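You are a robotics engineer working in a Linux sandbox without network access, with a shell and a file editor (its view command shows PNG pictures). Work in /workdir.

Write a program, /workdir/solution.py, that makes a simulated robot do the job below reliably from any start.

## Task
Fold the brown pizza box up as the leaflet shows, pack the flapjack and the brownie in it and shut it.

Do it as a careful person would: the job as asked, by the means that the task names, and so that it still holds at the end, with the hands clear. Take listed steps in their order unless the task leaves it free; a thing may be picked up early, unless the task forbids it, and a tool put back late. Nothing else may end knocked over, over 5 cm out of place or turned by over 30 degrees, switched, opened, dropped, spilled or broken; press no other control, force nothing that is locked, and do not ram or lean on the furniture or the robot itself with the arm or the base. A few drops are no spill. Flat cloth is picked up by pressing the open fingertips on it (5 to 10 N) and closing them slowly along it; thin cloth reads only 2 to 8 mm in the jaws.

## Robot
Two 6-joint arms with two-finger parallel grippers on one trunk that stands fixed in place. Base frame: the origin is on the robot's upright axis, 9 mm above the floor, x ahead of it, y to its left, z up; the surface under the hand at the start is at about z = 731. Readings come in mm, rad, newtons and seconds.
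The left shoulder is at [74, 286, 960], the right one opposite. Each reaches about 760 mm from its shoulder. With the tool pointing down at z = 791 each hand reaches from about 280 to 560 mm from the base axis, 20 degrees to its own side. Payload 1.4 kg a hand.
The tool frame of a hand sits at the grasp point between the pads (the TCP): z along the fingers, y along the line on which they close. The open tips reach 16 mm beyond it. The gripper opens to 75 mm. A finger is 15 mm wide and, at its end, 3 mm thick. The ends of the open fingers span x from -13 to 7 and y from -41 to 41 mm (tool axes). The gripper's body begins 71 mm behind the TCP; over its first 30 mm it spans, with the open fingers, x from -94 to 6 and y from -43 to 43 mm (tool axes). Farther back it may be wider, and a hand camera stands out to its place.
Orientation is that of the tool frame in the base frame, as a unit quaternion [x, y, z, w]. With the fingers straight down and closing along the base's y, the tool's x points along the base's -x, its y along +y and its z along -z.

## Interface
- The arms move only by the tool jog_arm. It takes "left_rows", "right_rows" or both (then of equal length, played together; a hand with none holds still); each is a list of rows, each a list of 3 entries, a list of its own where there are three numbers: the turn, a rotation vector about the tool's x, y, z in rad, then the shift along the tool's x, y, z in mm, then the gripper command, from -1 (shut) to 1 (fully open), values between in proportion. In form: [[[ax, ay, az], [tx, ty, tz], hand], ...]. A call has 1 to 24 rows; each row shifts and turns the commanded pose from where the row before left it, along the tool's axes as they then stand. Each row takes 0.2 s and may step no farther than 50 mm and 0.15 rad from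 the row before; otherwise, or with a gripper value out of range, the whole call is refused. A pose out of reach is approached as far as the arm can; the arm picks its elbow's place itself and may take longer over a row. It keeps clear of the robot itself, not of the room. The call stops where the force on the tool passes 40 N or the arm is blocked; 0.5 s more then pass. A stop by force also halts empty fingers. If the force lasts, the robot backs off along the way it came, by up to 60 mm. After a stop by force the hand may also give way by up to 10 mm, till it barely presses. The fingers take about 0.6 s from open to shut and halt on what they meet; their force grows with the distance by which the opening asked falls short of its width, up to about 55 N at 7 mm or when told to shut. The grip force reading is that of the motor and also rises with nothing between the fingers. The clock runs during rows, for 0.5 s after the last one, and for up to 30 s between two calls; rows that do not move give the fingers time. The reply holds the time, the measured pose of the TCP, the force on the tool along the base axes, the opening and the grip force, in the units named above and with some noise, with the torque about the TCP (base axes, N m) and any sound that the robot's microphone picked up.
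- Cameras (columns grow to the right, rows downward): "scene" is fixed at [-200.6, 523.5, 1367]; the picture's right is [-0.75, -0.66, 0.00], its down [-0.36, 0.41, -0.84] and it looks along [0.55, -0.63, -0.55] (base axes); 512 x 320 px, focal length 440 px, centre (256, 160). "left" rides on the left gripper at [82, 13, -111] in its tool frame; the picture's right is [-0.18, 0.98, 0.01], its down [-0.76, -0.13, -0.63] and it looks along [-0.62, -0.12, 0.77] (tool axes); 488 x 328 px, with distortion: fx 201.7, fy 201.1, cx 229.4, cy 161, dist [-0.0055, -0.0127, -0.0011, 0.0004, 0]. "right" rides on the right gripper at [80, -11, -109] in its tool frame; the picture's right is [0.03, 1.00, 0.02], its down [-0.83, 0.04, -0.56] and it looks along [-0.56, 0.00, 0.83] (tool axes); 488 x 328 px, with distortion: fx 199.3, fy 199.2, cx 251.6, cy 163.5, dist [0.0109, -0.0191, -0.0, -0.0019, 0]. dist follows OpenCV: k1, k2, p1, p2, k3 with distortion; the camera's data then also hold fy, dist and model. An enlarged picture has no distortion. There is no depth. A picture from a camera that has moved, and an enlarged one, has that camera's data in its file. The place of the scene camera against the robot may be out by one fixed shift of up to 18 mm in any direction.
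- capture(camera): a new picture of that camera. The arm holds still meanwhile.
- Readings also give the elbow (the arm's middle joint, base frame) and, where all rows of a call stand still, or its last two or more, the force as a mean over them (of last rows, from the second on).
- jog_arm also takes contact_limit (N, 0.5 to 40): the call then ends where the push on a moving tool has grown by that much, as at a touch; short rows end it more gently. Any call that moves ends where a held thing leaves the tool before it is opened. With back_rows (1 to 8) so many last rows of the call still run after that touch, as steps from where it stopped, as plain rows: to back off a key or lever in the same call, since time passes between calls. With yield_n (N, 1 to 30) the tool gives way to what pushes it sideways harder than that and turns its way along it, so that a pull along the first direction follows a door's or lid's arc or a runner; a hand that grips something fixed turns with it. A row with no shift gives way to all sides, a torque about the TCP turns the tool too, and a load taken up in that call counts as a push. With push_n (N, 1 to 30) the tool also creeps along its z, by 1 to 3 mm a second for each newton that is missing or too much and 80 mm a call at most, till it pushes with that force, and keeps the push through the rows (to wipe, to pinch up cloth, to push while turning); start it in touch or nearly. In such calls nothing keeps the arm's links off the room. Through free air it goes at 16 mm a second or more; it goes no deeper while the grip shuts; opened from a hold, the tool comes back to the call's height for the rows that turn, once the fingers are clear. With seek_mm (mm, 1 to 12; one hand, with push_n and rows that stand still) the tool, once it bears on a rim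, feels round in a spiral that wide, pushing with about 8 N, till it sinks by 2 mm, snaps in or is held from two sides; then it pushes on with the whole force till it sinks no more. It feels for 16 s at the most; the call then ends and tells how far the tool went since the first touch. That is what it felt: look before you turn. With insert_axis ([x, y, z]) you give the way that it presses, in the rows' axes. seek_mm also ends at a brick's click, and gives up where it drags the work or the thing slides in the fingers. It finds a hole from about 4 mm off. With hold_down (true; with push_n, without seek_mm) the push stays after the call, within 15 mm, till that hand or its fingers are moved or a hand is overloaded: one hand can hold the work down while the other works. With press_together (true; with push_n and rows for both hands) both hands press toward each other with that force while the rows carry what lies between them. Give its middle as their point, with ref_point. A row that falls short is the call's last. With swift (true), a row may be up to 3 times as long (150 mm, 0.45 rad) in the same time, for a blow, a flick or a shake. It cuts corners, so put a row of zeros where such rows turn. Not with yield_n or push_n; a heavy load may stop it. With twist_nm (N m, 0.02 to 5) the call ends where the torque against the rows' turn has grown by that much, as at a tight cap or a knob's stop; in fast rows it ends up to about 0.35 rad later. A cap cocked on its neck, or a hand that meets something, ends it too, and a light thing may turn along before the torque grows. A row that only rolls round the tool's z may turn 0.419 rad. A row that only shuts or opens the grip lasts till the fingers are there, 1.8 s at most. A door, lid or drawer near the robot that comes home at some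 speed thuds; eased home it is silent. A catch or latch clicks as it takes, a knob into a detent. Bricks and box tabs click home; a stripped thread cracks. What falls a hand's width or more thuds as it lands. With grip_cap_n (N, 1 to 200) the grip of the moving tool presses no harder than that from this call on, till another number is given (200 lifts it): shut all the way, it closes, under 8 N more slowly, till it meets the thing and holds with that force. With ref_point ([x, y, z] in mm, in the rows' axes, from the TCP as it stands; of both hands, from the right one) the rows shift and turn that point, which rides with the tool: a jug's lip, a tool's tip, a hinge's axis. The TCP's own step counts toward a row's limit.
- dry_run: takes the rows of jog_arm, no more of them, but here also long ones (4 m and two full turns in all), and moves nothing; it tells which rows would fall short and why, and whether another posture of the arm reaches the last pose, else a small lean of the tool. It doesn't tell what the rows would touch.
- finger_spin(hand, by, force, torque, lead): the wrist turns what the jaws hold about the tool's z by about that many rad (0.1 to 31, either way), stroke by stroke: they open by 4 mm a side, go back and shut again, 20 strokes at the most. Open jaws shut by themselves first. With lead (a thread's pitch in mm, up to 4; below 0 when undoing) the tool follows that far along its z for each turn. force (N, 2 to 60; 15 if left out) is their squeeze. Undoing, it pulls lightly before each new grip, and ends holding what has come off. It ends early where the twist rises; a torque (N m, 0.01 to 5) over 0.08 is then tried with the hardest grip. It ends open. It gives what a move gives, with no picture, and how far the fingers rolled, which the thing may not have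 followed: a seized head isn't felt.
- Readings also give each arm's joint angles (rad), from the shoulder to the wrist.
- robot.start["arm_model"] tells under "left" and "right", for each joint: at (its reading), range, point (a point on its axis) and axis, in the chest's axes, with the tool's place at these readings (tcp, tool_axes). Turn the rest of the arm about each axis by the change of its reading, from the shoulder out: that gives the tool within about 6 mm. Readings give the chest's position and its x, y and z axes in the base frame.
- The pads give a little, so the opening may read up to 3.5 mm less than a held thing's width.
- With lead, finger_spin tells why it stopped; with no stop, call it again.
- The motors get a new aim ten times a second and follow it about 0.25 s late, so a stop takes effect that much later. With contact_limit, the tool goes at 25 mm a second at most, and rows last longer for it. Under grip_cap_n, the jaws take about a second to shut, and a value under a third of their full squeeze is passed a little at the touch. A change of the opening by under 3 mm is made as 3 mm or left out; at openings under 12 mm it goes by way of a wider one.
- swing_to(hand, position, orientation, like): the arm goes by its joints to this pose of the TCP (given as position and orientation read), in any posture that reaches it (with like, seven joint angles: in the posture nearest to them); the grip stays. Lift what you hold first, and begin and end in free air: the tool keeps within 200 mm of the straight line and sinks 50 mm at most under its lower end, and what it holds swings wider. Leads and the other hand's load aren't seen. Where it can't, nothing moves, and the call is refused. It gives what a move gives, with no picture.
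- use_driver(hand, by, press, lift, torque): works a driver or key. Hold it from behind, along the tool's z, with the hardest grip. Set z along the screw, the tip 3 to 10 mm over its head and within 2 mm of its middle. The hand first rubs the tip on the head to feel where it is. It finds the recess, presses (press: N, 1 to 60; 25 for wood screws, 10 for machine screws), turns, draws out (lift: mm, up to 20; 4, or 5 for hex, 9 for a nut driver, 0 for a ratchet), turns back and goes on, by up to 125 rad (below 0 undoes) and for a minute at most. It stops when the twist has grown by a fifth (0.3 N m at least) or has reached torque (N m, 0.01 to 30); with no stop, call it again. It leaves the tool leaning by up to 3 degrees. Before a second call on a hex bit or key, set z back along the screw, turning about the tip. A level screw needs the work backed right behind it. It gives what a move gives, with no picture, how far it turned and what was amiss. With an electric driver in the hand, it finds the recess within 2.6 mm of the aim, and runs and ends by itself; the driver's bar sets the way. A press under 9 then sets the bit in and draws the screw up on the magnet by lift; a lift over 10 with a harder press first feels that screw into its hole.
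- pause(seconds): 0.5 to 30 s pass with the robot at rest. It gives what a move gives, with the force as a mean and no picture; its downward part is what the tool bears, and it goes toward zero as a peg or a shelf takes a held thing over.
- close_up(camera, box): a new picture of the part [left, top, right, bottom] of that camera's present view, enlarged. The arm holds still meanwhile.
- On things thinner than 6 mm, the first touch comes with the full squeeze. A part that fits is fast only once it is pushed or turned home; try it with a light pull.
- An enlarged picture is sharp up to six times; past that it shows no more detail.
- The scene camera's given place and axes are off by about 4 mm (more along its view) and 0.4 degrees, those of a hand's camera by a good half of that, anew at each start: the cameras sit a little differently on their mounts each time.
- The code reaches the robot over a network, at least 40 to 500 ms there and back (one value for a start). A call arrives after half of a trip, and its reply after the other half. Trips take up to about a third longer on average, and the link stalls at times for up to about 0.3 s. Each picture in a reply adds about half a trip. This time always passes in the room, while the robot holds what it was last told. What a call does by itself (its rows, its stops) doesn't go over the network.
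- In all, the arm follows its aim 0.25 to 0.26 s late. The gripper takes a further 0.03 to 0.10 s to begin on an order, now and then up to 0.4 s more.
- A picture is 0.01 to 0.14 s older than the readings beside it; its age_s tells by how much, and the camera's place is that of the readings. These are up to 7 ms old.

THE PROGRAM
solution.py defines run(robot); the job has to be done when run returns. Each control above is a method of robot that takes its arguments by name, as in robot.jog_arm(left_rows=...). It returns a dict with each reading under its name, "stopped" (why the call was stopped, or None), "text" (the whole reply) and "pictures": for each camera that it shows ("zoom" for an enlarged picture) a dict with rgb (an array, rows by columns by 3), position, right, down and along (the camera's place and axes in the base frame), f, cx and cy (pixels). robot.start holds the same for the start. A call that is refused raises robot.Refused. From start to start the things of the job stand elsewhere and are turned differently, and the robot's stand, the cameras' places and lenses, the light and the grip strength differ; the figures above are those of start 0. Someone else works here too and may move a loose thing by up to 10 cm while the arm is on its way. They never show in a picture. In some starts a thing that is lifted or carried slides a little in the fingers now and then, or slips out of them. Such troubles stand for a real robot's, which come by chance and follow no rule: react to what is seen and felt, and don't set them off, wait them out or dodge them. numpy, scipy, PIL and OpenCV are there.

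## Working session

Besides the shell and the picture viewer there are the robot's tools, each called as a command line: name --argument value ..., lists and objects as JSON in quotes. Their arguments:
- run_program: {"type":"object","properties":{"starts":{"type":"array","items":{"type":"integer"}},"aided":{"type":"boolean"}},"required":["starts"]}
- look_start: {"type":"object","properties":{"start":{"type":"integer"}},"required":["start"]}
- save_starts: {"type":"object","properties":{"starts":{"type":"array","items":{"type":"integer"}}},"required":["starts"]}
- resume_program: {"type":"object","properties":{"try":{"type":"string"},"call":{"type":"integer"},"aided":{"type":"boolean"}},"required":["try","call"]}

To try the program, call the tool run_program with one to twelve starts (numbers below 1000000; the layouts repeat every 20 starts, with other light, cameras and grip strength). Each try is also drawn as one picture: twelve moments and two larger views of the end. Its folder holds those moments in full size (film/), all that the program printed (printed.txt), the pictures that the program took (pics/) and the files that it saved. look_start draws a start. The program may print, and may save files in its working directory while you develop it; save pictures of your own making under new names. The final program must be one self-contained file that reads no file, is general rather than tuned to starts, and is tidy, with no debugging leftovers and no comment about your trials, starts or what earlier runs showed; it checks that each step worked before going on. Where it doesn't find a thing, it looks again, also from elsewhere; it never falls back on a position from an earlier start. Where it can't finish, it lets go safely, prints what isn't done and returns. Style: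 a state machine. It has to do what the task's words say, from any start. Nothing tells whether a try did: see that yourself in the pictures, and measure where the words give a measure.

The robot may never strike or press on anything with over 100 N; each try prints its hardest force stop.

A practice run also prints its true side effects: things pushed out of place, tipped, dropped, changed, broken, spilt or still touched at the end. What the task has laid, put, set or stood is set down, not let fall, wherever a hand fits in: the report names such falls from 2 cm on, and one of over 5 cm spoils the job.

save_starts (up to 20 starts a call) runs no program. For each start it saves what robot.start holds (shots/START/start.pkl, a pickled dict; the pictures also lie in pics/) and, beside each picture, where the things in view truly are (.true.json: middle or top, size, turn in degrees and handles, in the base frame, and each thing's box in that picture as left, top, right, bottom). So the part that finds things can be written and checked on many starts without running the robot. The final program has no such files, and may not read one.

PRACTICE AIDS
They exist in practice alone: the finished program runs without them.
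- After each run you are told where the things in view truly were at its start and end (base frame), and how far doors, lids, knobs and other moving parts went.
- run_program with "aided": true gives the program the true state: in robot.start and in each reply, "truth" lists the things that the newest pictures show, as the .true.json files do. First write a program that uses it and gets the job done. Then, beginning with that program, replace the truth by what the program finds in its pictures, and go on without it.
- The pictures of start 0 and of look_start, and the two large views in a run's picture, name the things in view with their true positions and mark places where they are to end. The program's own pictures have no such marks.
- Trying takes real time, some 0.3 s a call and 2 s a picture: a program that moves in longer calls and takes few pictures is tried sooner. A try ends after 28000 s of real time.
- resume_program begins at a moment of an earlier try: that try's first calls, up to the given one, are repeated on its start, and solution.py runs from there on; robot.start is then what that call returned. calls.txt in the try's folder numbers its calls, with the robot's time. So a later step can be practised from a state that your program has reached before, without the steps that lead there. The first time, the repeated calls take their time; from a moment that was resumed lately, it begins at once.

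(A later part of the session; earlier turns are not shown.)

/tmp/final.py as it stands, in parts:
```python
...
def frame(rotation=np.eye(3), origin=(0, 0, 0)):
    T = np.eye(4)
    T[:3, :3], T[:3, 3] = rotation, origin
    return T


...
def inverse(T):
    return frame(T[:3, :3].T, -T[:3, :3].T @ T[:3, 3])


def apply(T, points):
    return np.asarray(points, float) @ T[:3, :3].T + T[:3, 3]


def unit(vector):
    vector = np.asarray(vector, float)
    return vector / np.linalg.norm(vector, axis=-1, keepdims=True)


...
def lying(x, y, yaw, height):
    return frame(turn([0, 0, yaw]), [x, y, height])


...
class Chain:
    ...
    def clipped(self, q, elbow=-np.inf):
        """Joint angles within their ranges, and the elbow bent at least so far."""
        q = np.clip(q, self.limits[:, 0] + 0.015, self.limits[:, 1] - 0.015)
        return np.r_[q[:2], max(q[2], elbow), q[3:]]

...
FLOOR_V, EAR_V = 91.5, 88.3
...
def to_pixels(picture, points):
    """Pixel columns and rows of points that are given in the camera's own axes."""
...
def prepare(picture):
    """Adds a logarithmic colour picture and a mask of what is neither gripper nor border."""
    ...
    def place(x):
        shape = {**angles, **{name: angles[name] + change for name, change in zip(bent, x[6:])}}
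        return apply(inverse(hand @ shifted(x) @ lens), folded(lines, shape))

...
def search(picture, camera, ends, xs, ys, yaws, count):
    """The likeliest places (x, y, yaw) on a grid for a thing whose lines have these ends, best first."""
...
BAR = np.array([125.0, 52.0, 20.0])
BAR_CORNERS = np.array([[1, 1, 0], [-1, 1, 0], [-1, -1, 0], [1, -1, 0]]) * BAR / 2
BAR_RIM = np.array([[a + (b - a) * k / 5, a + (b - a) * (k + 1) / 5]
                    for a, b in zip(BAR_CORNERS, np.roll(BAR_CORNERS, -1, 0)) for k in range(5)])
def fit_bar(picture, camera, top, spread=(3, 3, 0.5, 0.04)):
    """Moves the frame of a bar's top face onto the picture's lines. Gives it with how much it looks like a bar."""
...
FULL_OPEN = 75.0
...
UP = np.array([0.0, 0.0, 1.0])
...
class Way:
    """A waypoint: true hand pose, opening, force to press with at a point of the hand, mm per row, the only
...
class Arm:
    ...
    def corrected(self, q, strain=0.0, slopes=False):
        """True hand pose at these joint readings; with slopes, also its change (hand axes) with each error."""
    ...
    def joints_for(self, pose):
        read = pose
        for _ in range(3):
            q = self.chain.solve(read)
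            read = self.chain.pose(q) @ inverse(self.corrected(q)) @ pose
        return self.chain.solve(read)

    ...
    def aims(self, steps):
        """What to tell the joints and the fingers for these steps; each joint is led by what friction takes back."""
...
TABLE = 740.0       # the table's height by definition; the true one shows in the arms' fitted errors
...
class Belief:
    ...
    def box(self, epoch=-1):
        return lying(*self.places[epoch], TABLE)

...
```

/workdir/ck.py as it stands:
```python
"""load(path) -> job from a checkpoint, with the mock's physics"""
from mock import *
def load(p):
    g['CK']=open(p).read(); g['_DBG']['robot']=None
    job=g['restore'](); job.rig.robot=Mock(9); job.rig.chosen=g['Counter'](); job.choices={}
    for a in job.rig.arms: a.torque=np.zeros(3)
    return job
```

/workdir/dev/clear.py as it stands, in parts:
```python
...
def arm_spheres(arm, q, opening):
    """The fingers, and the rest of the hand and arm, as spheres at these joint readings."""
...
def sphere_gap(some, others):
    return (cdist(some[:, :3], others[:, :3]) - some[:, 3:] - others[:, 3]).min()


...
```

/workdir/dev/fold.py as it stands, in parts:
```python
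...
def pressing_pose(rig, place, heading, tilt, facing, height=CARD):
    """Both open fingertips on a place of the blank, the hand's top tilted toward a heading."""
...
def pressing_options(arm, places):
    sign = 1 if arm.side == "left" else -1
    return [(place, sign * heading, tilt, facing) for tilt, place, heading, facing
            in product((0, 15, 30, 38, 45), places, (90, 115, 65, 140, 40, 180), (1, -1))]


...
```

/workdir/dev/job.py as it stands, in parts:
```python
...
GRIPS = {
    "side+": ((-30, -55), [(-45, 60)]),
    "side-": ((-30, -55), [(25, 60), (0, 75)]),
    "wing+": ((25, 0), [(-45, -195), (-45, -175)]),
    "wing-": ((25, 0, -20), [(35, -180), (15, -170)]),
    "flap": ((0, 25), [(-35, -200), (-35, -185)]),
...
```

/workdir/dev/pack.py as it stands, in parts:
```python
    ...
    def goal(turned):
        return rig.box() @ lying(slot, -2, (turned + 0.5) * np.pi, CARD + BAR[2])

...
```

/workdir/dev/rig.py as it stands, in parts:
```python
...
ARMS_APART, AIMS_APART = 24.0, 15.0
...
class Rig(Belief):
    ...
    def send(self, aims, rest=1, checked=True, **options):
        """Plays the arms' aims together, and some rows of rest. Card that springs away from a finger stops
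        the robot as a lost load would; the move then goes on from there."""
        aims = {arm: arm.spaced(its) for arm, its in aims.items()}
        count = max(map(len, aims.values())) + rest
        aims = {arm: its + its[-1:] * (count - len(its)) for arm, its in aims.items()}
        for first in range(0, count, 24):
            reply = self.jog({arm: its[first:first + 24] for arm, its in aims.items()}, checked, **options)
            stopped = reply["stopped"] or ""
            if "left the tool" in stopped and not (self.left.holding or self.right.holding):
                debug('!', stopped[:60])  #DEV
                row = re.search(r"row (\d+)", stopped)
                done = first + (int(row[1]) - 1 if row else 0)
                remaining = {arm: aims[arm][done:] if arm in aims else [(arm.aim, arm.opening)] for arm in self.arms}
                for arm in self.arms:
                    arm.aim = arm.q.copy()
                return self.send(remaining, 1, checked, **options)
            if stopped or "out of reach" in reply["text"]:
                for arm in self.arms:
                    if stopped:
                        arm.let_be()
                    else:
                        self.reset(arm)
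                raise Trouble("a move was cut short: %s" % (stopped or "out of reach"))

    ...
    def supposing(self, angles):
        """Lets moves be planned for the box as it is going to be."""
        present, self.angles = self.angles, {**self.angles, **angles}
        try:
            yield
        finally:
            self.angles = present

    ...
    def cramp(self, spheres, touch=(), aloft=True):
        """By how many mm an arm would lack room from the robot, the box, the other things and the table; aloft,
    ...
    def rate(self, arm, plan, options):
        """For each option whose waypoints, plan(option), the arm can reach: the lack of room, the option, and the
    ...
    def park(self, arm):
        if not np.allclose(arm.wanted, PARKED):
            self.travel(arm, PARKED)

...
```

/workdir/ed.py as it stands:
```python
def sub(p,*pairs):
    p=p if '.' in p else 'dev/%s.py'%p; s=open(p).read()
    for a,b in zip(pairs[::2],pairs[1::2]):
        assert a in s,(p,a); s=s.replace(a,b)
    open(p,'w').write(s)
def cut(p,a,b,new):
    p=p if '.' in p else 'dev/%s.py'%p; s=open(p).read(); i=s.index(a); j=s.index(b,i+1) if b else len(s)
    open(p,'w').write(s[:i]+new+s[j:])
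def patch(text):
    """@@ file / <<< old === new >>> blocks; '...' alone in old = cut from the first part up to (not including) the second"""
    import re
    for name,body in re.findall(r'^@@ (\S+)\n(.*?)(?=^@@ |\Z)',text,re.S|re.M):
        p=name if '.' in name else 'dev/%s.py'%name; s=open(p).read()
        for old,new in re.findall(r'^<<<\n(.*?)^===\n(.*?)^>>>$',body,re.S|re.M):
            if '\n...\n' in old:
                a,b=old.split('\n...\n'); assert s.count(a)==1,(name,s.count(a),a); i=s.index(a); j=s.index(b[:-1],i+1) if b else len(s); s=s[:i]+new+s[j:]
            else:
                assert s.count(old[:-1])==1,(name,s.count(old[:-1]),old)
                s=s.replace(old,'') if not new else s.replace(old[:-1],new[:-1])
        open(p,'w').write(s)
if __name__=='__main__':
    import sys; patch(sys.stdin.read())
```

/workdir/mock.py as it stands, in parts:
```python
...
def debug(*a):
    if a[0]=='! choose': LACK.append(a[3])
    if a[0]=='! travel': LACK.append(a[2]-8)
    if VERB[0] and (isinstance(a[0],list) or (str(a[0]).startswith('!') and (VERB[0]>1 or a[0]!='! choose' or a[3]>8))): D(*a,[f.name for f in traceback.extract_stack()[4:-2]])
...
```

```bash
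cd /workdir && export OMP_NUM_THREADS=1; cat > /tmp/nr.py <<'E'
import sys; sys.path.insert(0,'/workdir')
from ck import *
import glob
globals().update({k:v for k,v in g.items() if not k.startswith('__')})
for p,name,to in (('074_start104/lid_edges_1244','flap',120),('074_start104/lid_edges_1264','flap',120),('074_start104/lid_edges_1154','wing+',161),('074_start110/lid_edges_1270','flap',120),('074_start100/lid_edges_1265','wing+',161)):
    f=glob.glob('runs/'+p+'.ck')
    if not f: print('none',p); continue
    job=load(f[0]); rig=job.rig
    print(p,{n:round(a) for n,a in rig.angles.items() if n not in rig.locked})
    hold=lambda o:[Way(pressing_pose(rig,*o),50,-18*UP,touch=()),Way(pressing_pose(rig,*o,85),50)]
    with rig.supposing({name:.87*to}):
        for places in (GRIPS[name][1],[(-20,-185)],[(0,-185)],[(-20,-170)],[(0,-160)],[(-20,-200)]):
            R=sorted(rig.rate(rig.left,hold,pressing_options(rig.left,places)),key=lambda r:r[0])
            print('   ',places,len(R),[(round(r[0],1),r[1]) for r in R[:2]])
E
python3 /tmp/nr.py 2>&1 | sed 's/np.float64//g' | cut -c1-200; python3 - <<'E'
import json,glob
for i in range(0,20,2):
    t={}
    for c in ('scene','right','left'):
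        t.update({x['name']:x for x in json.load(open(f'/workdir/shots/{i}/pics/000_{c}.true.json'))['things']})
    print(i,[(n,t[n]['size']) for n in ('flapjack','brownie') if n in t],end='; ')
E
grep -v "look \|follow\|reset" runs/074_start103/debug.txt | sed -n '/== pack 3 /,/== pack 6/p' | grep bar| cut -c1-100
```

```text
074_start104/lid_edges_1244 {'back': 0, 'lid': 0, 'flap': 18, 'back ear+': 80, 'wing+': 84, 'back ear-': 80, 'wing-': 106}
    [(-35, -200), (-35, -185)] 4 [((4.6), ((-35, -185), 65, 45, -1)), ((10.7), ((-35, -185), 90, 45, -1))]
    [(-20, -185)] 3 [(1.2, ((-20, -185), 90, 38, -1)), (1.6, ((-20, -185), 90, 45, -1))]
    [(0, -185)] 6 [(1.2, ((0, -185), 90, 38, -1)), (1.3, ((0, -185), 115, 38, -1))]
    [(-20, -170)] 6 [((1.2), ((-20, -170), 115, 30, -1)), (1.2, ((-20, -170), 90, 38, -1))]
    [(0, -160)] 7 [(0.9, ((0, -160), 115, 30, -1)), (1.2, ((0, -160), 90, 38, -1))]
    [(-20, -200)] 2 [(1.6, ((-20, -200), 90, 45, -1)), ((2.8), ((-20, -200), 90, 38, -1))]
none 074_start104/lid_edges_1264
074_start104/lid_edges_1154 {'back': 0, 'lid': 0, 'flap': 0, 'back ear+': 81, 'wing+': 87, 'back ear-': 80, 'wing-': 103}
    [(-45, -195), (-45, -175)] 0 []
    [(-20, -185)] 1 [(1.6, ((-20, -185), 90, 45, -1))]
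    [(0, -185)] 3 [(1.6, ((0, -185), 90, 45, -1)), ((3.7), ((0, -185), 115, 45, -1))]
    [(-20, -170)] 4 [(1.2, ((-20, -170), 90, 38, -1)), (1.6, ((-20, -170), 90, 45, -1))]
    [(0, -160)] 6 [(1.2, ((0, -160), 90, 38, -1)), (1.3, ((0, -160), 115, 38, -1))]
    [(-20, -200)] 1 [(1.6, ((-20, -200), 90, 45, -1))]
074_start110/lid_edges_1270 {'back': 0, 'lid': 0, 'flap': 22, 'back ear+': 84, 'wing+': 89, 'back ear-': 79, 'wing-': 100}
    [(-35, -200), (-35, -185)] 2 [((6.0), ((-35, -185), 90, 45, -1)), ((11.8), ((-35, -200), 90, 45, -1))]
    [(-20, -185)] 1 [(1.6, ((-20, -185), 90, 45, -1))]
    [(0, -185)] 2 [((8.3), ((0, -185), 115, 45, -1)), ((13.5), ((0, -185), 90, 45, -1))]
    [(-20, -170)] 2 [(1.6, ((-20, -170), 90, 45, -1)), ((9.5), ((-20, -170), 140, 45, -1))]
    [(0, -160)] 4 [(1.6, ((0, -160), 90, 45, -1)), ((5.2), ((0, -160), 115, 38, -1))]
    [(-20, -200)] 0 []
074_start100/lid_edges_1265 {'back': 0, 'lid': 0, 'flap': 0, 'back ear+': 85, 'wing+': 88, 'back ear-': 76, 'wing-': 100}
    [(-45, -195), (-45, -175)] 0 []
    [(-20, -185)] 1 [(1.6, ((-20, -185), 90, 45, -1))]
    [(0, -185)] 3 [(1.6, ((0, -185), 90, 45, -1)), ((4.7), ((0, -185), 115, 45, -1))]
    [(-20, -170)] 4 [(1.6, ((-20, -170), 90, 45, -1)), ((9.3), ((-20, -170), 140, 45, -1))]
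    [(0, -160)] 5 [(1.3, ((0, -160), 115, 38, -1)), (1.6, ((0, -160), 90, 45, -1))]
    [(-20, -200)] 1 [((6.8), ((-20, -200), 90, 45, -1))]
0 [('flapjack', [125.0, 52.0, 20.0]), ('brownie', [125.0, 52.0, 20.0])]; 2 [('flapjack', [125.0, 52.0, 20.0]), ('brownie', [125.0, 52.0, 20.0])]; 4 [('flapjack', [125.0, 52.0, 20.0]), ('brownie', [125.0, 52.0, 20.0])]; 6 [('flapjack', [125.0, 52.0, 20.0]), ('brownie', [125.0, 52.0, 20.0])]; 8 [('flapjack', [125.0, 52.0, 20.0]), ('brownie', [125.0, 52.0, 20.0])]; 10 [('flapjack', [125.0, 52.0, 20.0]), ('brownie', [125.0, 52.0, 20.0])]; 12 [('flapjack', [125.0, 52.0, 20.0]), ('brownie', [125.0, 52.0, 20.0])]; 14 [('flapjack', [125.0, 52.0, 20.0]), ('brownie', [125.0, 52.0, 20.0])]; 16 [('flapjack', [125.0, 52.0, 20.0]), ('brownie', [125.0, 52.0, 20.0])]; 18 [('flapjack', [125.0, 52.0, 20.0]), ('brownie', [125.0, 52.0, 20.0])]; [1833] bar [ 312.3 -101.7] 0.91 
[1836] bar [ 384.4 -119.9] 0.76 
[1841] near bar 0.58 
[1844] near bar 0.41 
[1887] bar [ 313.3 -101.5] 0.94 
[1890] bar [380.9 -77.9] 0.81 
[1895] near bar 0.82 
[1898] near bar 0.31 
[1937] bar [ 313.3 -100.7] 0.93 
[1940] bar [ 382.2 -118.3] 0.76 
[1945] near bar 0.56 
[1950] near bar 0.33 
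```

```bash
cd /workdir && python3 ed.py <<'E'
@@ job
<<<
[(-45, -195), (-45, -175)]),
===
[(-45, -195), (-45, -175), (-20, -185), (-20, -170)]),
>>>
<<<
[(35, -180), (15, -170)]),
===
[(35, -180), (15, -170), (0, -175)]),
>>>
<<<
[(-35, -200), (-35, -185)]),
===
[(-35, -200), (-35, -185), (-20, -185), (0, -185)]),
>>>
E
cat > /tmp/bb.py <<'E'
import sys,pickle,glob; sys.path.insert(0,'/workdir/dev')
from pack import *
ims=[]
for run,calls in (('074_start103',(1836,1890,1940)),('074_start104',(1548,1612,1672))):
    R=[r for f in sorted(glob.glob('runs/%s/rec*.pkl'%run))[-7:] for r in pickle.load(open(f,'rb')) if r['kind']=='bars' and r['call'] in calls]
    for r in R:
        p=prepare(r['picture']); cam,place,reach,board=r['args']; off=np.arange(-reach,reach+1,4.)
        pl=search(p,cam,BAR_RIM+(TABLE+27)*UP,place[0]+off,place[1]+off,np.radians(np.arange(0,180,4.)),reach//8)
        F=sorted((fit_bar(p,cam,lying(*at,TABLE+23)) for at in pl),key=lambda f:-f[1])
        print(run,r['call'],[(apply(inverse(r['box']),f[0][:3,3]).round()[:2].tolist(),round(float(f[1]),2)) for f in F[:3]])
        im=cv2.resize(p['rgb'][...,::-1],None,fx=2,fy=2); c=to_pixels(p,apply(inverse(cam)@F[0][0],BAR_CORNERS))*2+.5
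        cv2.polylines(im,[np.int32(c)],True,(0,255,0),1); m=np.clip(c.mean(0).astype(int),(210,170),(976-210,656-170)); ims.append(im[m[1]-170:m[1]+170,m[0]-210:m[0]+210])
ims+=[ims[0]*0]*(-len(ims)%3)
cv2.imwrite('/tmp/v.png',np.vstack([np.hstack(ims[i:i+3]) for i in range(0,len(ims),3)]))
E
python3 /tmp/bb.py
```

```text
074_start103 1836 [([35.0, -22.0], 0.76), ([35.0, -1.0], 0.74), ([-2.0, -37.0], 0.48)]
074_start103 1890 [([33.0, 20.0], 0.81), ([2.0, 34.0], 0.57), ([33.0, -20.0], 0.48)]
074_start103 1940 [([33.0, -22.0], 0.76), ([33.0, -4.0], 0.71), ([-4.0, -38.0], 0.51)]
074_start104 1548 [([34.0, -19.0], 0.74), ([35.0, -5.0], 0.74), ([-1.0, 22.0], 0.54)]
074_start104 1612 [([34.0, 9.0], 0.84), ([34.0, 32.0], 0.74), ([34.0, -18.0], 0.62)]
074_start104 1672 [([-38.0, -4.0], 0.88), ([-2.0, 33.0], 0.75), ([-1.0, -38.0], 0.69)]
```

View /tmp/v.png

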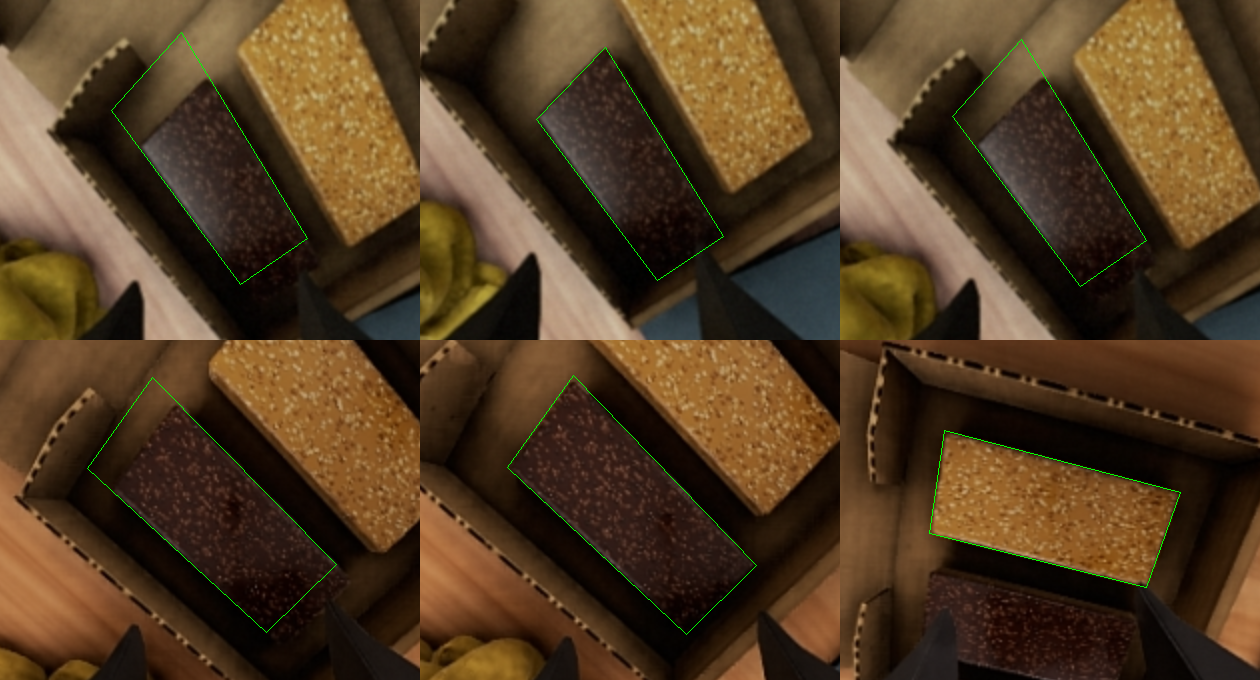

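```bash
cd /workdir && grep -h "! travel" runs/07[0124]_start*/debug.txt | awk '{print $4,$5,$6,$7,$8,$9}' | sort | uniq -c | sort -rn | head -20; grep -h "TROUBLE" runs/07[01234]_start*/debug.txt | sed -E 's/^\[[0-9]+\] ! TROUBLE //; s/stopped in row [0-9]+//; s/\(the readings.*measured one//; s/at [0-9]+ N//; s/a move was cut short: //' | tr -d "'" | sort | uniq -c | sort -rn | cut -c1-200
```

```text
     12 right 28 [26, 0, 0.05, 3]
     12 left 28 [28, 0, 0.05, 3]
      1 right 28 [27, 0, 0.05, 3]
      1 right 11 [9, 0, 0.05, 0]
      1 left 26 [26, 0, 0.05, 3]
      1 left 22 [20, 0, 0.05, 1]
      1 left 12 [11, 0, 0.05, 0]
     14 one bar is not to be seen [pack, find_bars]
     13 the right hand has no free way [recover, inspect, close_views, view, travel]
     13 the left hand has no free way [recover, inspect, close_views, view, park, travel]
     10 the hands have no room to work [pry, work, pry_up, choose, settle]
      9 the hands have no room to work [sides, <genexpr>, stands, work, bend_over, take_stand, choose_both, settle]
      9 the hands have no room to work [lid_edges, <genexpr>, stands, work, bend_over, take_stand, choose_both, settle]
      7  (right hand): the force on the tool passed its limit   [front_wall, pry, work, pry_up, go, play, send]
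      4  (right hand): the force on the tool passed its limit   [sides, <genexpr>, stands, pry, work, pry_up, go, play, send]
      3  (left hand): the held thing left the tool; the commanded pose is now the measured one [pack, work, pack_bar, go, play, send]
      2 a hand would come too near to the robot [lid_edges, <genexpr>, stands, work, bend_over, take_stand, hover, travel, play, send, jog]
      2 a hand would come too near to the robot [ears, work, tuck_ear, trim, send, jog]
      2  (right hand): the force on the tool passed its limit   [pry, work, pry_up, go, play, send]
      2  (right hand): the force on the tool passed its limit   [lid_edges, <genexpr>, stands, pry, work, pry_up, go, play, send]
      1 the left hand has no free way [shut, work, shut_lid, approach, hover, travel, travel]
      1 the fingers have missed the bar [pack, work, pack_bar]
      1 the box has been moved [sides, <genexpr>, stands, pry, work, pry_up, approach]
      1 a hand would come too near to the robot [sides, <genexpr>, stands, work, bend_over, go, play, send, jog]
      1  (right hand): the force on the tool passed its limit   [front_wall, pry, work, pry_up, go, play, send, send]
      1  (right hand): the force on the tool passed its limit   [back_wall, work, raise_back, go, play, send]
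      1  (left hand): the force on the tool passed its limit   [inner_wall, work, roll_and_lock, go, play, send]
```

```bash
cd /workdir && grep -h "\] short" runs/072_start*/debug.txt | tr '\n' ' '; python3 ed.py <<'E'
@@ rig
<<<
    def travel(self, arm, q, opening=FULL_OPEN, first=False):
===
    def edge_away(self, arm):
        """Draws a hand that stands close by the box straight away from it, the way that has most room."""
        other = self.other(arm)
        others = arm_spheres(other, other.q, other.width)

        def lack(q):
            spheres = arm_spheres(arm, q, arm.opening)
            return max(self.cramp(spheres), ARMS_APART - sphere_gap(spheres, others))

        def route(direction):
            poses = (frame(origin=length * unit(direction)) @ arm.goal() for length in range(15, 100, 15))
            return [arm.chain.clipped(arm.joints_for(pose), 0.55) for pose in poses]

        for _ in range(3):
            if self.cramp(arm_spheres(arm, arm.wanted, FULL_OPEN)) > 12:
                routes = map(route, filter(any, product((-1, 0, 1), (-1, 0, 1), (1, 0))))
                best = min(routes, key=lambda joints: sum(map(lack, joints)) + 2 * lack(joints[-1]))
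                debug('! edge', arm.side, [round(lack(q)) for q in best], (arm.corrected(best[-1]) - arm.goal())[:3, 3])  #DEV
                self.send({arm: arm.aims([(q, arm.opening, np.zeros(6)) for q in best])})

    def travel(self, arm, q, opening=FULL_OPEN, first=False):
>>>
<<<
        best, least = None, np.inf
        for by in (0, 0.2, 0.45, 0.7, 1):
===
        self.edge_away(arm)
        best, least = None, np.inf
        for by in (0, 0.2, 0.45, 0.7, 1):
>>>
@@ pack
<<<
    """Whether no corner of a bar is farther outside its place in the box than that."""
    u, v, _ = np.abs(apply(inverse(rig.box()) @ bar, BAR_CORNERS) - (slot, -2, 0)).max(0)
    return max(u - BAR[1] / 2, v - BAR[0] / 2) < slack
===
    """Whether no corner of a bar is farther beside its place in the box than that, or where the flap goes."""
    corners = apply(inverse(rig.box()) @ bar, BAR_CORNERS)
    return (np.abs(corners[:, :2] - (slot, -6)) < (BAR[1] / 2 + slack, FLOOR_V - 6)).all()
>>>
@@ fold
<<<
    if short < 10:
===
    if short < 3:
>>>
<<<
    return short < 3.5
===
    return short < 3
>>>
E
export OMP_NUM_THREADS=1; cat > /tmp/ea.py <<'E'
import sys; sys.path.insert(0,'/workdir')
from ck import *
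import glob
globals().update({k:v for k,v in g.items() if not k.startswith('__')})
for p in ('074_start105/back_wall_1459','074_start109/shut_1765','074_start109/shut_1769'):
    job=load('runs/'+p+'.ck'); rig=job.rig; print(p)
    for a in rig.arms: rig.park(a)
E
python3 /tmp/ea.py | cut -c1-200;  grep -v "look \|follow\|reset" runs/074_start109/debug.txt | sed -n '/== pack 1 /,/== shut 1/p' | cut -c1-110; grep -v "look \|follow\|reset" runs/074_start106/debug.txt | sed -n '/== pack 1 /,/== shut 1/p' | cut -c1-110
```

```text
[1466] short -1.6 [2758] short 0.2 [1670] short -1.4 [1651] short -0.2 [2186] short -0.3 [1407] short -1.1 [1609] short -2.1 [1683] short -1.8 074_start105/back_wall_1459
[0] ! edge right [0, 0, 0, 0, 0, 0] [-52.  -51.9  51.9] []
074_start109/shut_1765
[0] ! edge left [32, 14, 0, 0, 0, 0] [ 0. 90.  0.] []
074_start109/shut_1769
[0] ! edge left [32, 14, 0, 0, 0, 0] [ 0. 90.  0.] []
[1291] == pack 1 t=2028
[1302] bar [423.6 166.8] 0.9 
[1305] bar [339.1 213.8] 0.79 
[1305] ! choose  [(0, 0, 0)] 0.0
[1308] near bar 0.89 
[1321] near bar 0.95 
[1335] grip  tip [ 82.5 246.6  13.2] err [-3.5  0.6 -3.3] F [ 1. -1. -1.] w 50.0
[1363] seen [365. -83.   5.] wing- 84(nan)
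[1363] == pack 2 t=2116
[1376] bar [328.6 -90.8] 0.95 
[1382] bar [339.  213.2] 0.76 
[1382] ! choose  [(8, 0, 0)] 0.5
[1385] near bar 0.77 
[1394] near bar 0.71 
[1408] grip  tip [ -0.2 302.5  13.4] err [-0.6  0.1 -1.7] F [ 3. -2. -1.] w 48.3
[1411] ! TROUBLE a move was cut short: stopped in row 7 (left hand): the held thing left the tool; the command
[1411] == pack 3 t=2175
[1435] seen [376. -96.  -0.] back 64(nan) lid -5(nan) back ear+ 79(nan) wing+ 109(nan) back ear- 96(nan) wing-
[1452] bar [309.4 -96.9] 0.92 
[1458] bar [341.5 212.8] 0.76 
[1458] ! choose  [(18, 0, 0)] 1.2
[1461] near bar 0.92 
[1466] near bar 0.85 
[1472] grip  tip [-64.9   0.5   8.6] err [ 0.1 -0.6  0.7] F [ 1. -1.  3.] w 50.8
[1494] seen [364. -95.  -7.] back 57(nan) back ear+ 85(nan) wing+ 94(nan) back ear- 90(nan)
[1494] == pack 4 t=2288
[1505] bar [412.  -96.1] 0.94 
[1511] bar [341.8 213.1] 0.84 
[1511] ! choose  [(24, 0, 0)] 1.5
[1514] near bar 0.93 
[1527] near bar 0.72 
[1541] grip  tip [46.3  8.7  7.5] err [-0.9  2.2 -0.5] F [-4.  2.  1.] w 50.4
[1561] seen [368. -93.  -9.] 
[1561] == pack 5 t=2359
[1572] bar [396.6 -98. ] 0.92 
[1578] bar [341.9 213.8] 0.8 
[1578] ! choose  [(0, 1, 1)] 0.2
[1581] near bar 0.78 
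[1590] near bar 0.85 
[1600] grip  tip [-73.8 294.7  15.3] err [0.5 0.3 0. ] F [ 2. -0. -2.] w 47.6
[1628] seen [367. -91.  -9.] 
[1628] == pack 6 t=2436
[1639] bar [396.2 -98.5] 0.92 
[1642] bar [395.5 -97.7] 0.7 
[1645] bar [396.4 -97.2] 0.93 
[1648] bar [396.8 -98.2] 0.84 
[1651] bar [396.2 -97.5] 0.9 
[1660] bar [329.7 -88.6] 0.8 
[1661] == shut 1 t=2482
[1452] == pack 1 t=2066
[1463] bar [434.4 133.7] 0.94 
[1466] bar [340.6  98.8] 0.84 
[1466] ! choose  [(4, 0, 0)] 0.2
[1471] near bar 0.76 
[1480] near bar 0.78 
[1494] grip  tip [-14.  190.5  14.9] err [-0.4  0.7 -1.1] F [-0.  0. -2.] w 47.3
[1497] ! TROUBLE a move was cut short: stopped in row 7 (left hand): the held thing left the tool; the command
[1497] == pack 2 t=2123
[1509] seen [371. -86.   5.] 
[1529] bar [434.8 134.4] 0.94 
[1532] bar [342.1  97.6] 0.86 
[1532] ! choose  [(8, 0, 0)] 0.5
[1537] near bar 0.87 
[1548] near bar 0.85 
[1552] grip  tip [-12.  191.4  14.6] err [-0.2  0.5 -1.1] F [0. 0. 3.] w 46.8
[1574] seen [373. -86.   5.] 
[1574] == pack 3 t=2223
[1587] bar [337.6 -90.4] 0.72 
[1593] bar [434.8 134.1] 0.94 
[1593] ! choose  [(12, 0, 0)] 0.8
[1598] near bar 0.95 
[1609] near bar 0.91 
[1613] grip  tip [ 79.7 217.3  13.4] err [-0.9  0.4 -1.5] F [-0.  1.  3.] w 50.7
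[1639] seen [373. -85.   4.] 
[1639] == pack 4 t=2301
[1650] bar [405.2 -84.6] 0.94 
[1653] bar [337.7 -90.1] 0.8 
[1654] == shut 1 t=2324
```

```bash
cd /workdir && grep -v "follow" runs/074_start109/debug.txt | awk -F'[][]' '$2>=1355 && $2<=1436 || $2>=1485 && $2<=1494' | cut -c1-150; grep -h "seen" runs/074_start109/debug.txt | awk -F'[][]' '$2>=1200 && $2<=1300'; ls runs/074_start109/pics | awk -F_ '$1>1400 && $1<1570' | tr '\n' ' '
```

```text
[1360] look l 110/0.69 0.63 d 0.4 1.5 [365. -83.   5.] 
[1363] look l 127/0.67 0.63 d 0.3 0.6 [365. -83.   5.] 
[1363] seen [365. -83.   5.] wing- 84(nan)
[1363] == pack 2 t=2116
[1376] bar [328.6 -90.8] 0.95 
[1382] bar [339.  213.2] 0.76 
[1382] ! choose  [(8, 0, 0)] 0.5
[1385] near bar 0.77 
[1394] near bar 0.71 
[1408] grip  tip [ -0.2 302.5  13.4] err [-0.6  0.1 -1.7] F [ 3. -2. -1.] w 48.3
[1411] ! TROUBLE a move was cut short: stopped in row 7 (left hand): the held thing left the tool; the commanded pose is now the measured one ['pack',
[1411] == pack 3 t=2175
[1412] ! reset left [-11. -20. -16.   9.   0. -16.]
[1413] ! reset left [-1. -0. -1.  1.  0. -0.]
[1414] ! reset right [-0. -1.  1. -0.  0. -0.]
[1424] look r 114/0.37 0.38 d 3.3 10.3 [365. -83.   5.] 
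[1427] look r 99/0.40 0.35 d 5.0 11.8 [365. -83.   5.] 
[1430] look r 116/0.35 0.25 d 0.5 3.8 [375. -96.  -0.] 
[1435] look r 86/0.41 0.40 d 0.3 1.7 [375. -96.  -0.] 
[1435] seen [376. -96.  -0.] back 64(nan) lid -5(nan) back ear+ 79(nan) wing+ 109(nan) back ear- 96(nan) wing- 103(nan)
[1491] look l 96/0.71 0.62 d 7.0 6.3 [376. -96.  -0.] 
[1494] look l 105/0.65 0.58 d 0.5 2.1 [365. -95.  -7.] 
[1494] seen [364. -95.  -7.] back 57(nan) back ear+ 85(nan) wing+ 94(nan) back ear- 90(nan)
[1494] == pack 4 t=2288
[1232] seen [364. -85.   5.] back -1(nan) lid 21(nan)
[1290] seen [365. -83.   5.] back 53(nan) lid 4(nan) wing+ 100(nan)
1424_left.json 1424_left.png 1427_left.json 1427_left.png 1432_left.json 1432_left.png 1435_left.json 1435_left.png 1440_left.json 1440_left.png 1443_left.json 1443_left.png 1446_left.json 1446_left.png 1449_left.json 1449_left.png 1458_left.json 1458_left.png 1488_right.json 1488_right.png 1491_right.json 1491_right.png 1494_right.json 1494_right.png 1499_right.json 1499_right.png 1509_left.json 1509_left.png 1514_left.json 1514_left.png 1517_left.json 1517_left.png 1520_left.json 1520_left.png 1523_left.json 1523_left.png 1526_left.json 1526_left.png 1531_left.json 1531_left.png 1556_left.json 1556_left.png 1559_left.json 1559_left.png 1562_left.json 1562_left.png 1567_left.json 1567_left.png 
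```

```bash
cd /workdir && ls && ls dev old && wc -l dev/*.py
```

```text
__pycache__
build.py
ck.py
d.sh
dev
ed.py
feas.py
mock.py
my
old
pics
runs
shots
show.py
solution.py
start0
unused.py
dev:
arm.py
belief.py
box.py
clear.py
dbg.py
fold.py
head.txt
job.py
kin.py
look.py
pack.py
rig.py
see.py
truth.py
viz.py

old:
build.py
dev11
dev13
dev14
dev15
dev16
dev17
dev5
dev7
dev9
mock.py
   156 dev/arm.py
    93 dev/belief.py
    90 dev/box.py
    61 dev/clear.py
   117 dev/dbg.py
   540 dev/fold.py
   234 dev/job.py
   138 dev/kin.py
   254 dev/look.py
   131 dev/pack.py
   332 dev/rig.py
   306 dev/see.py
    20 dev/truth.py
    14 dev/viz.py
  2486 total
```

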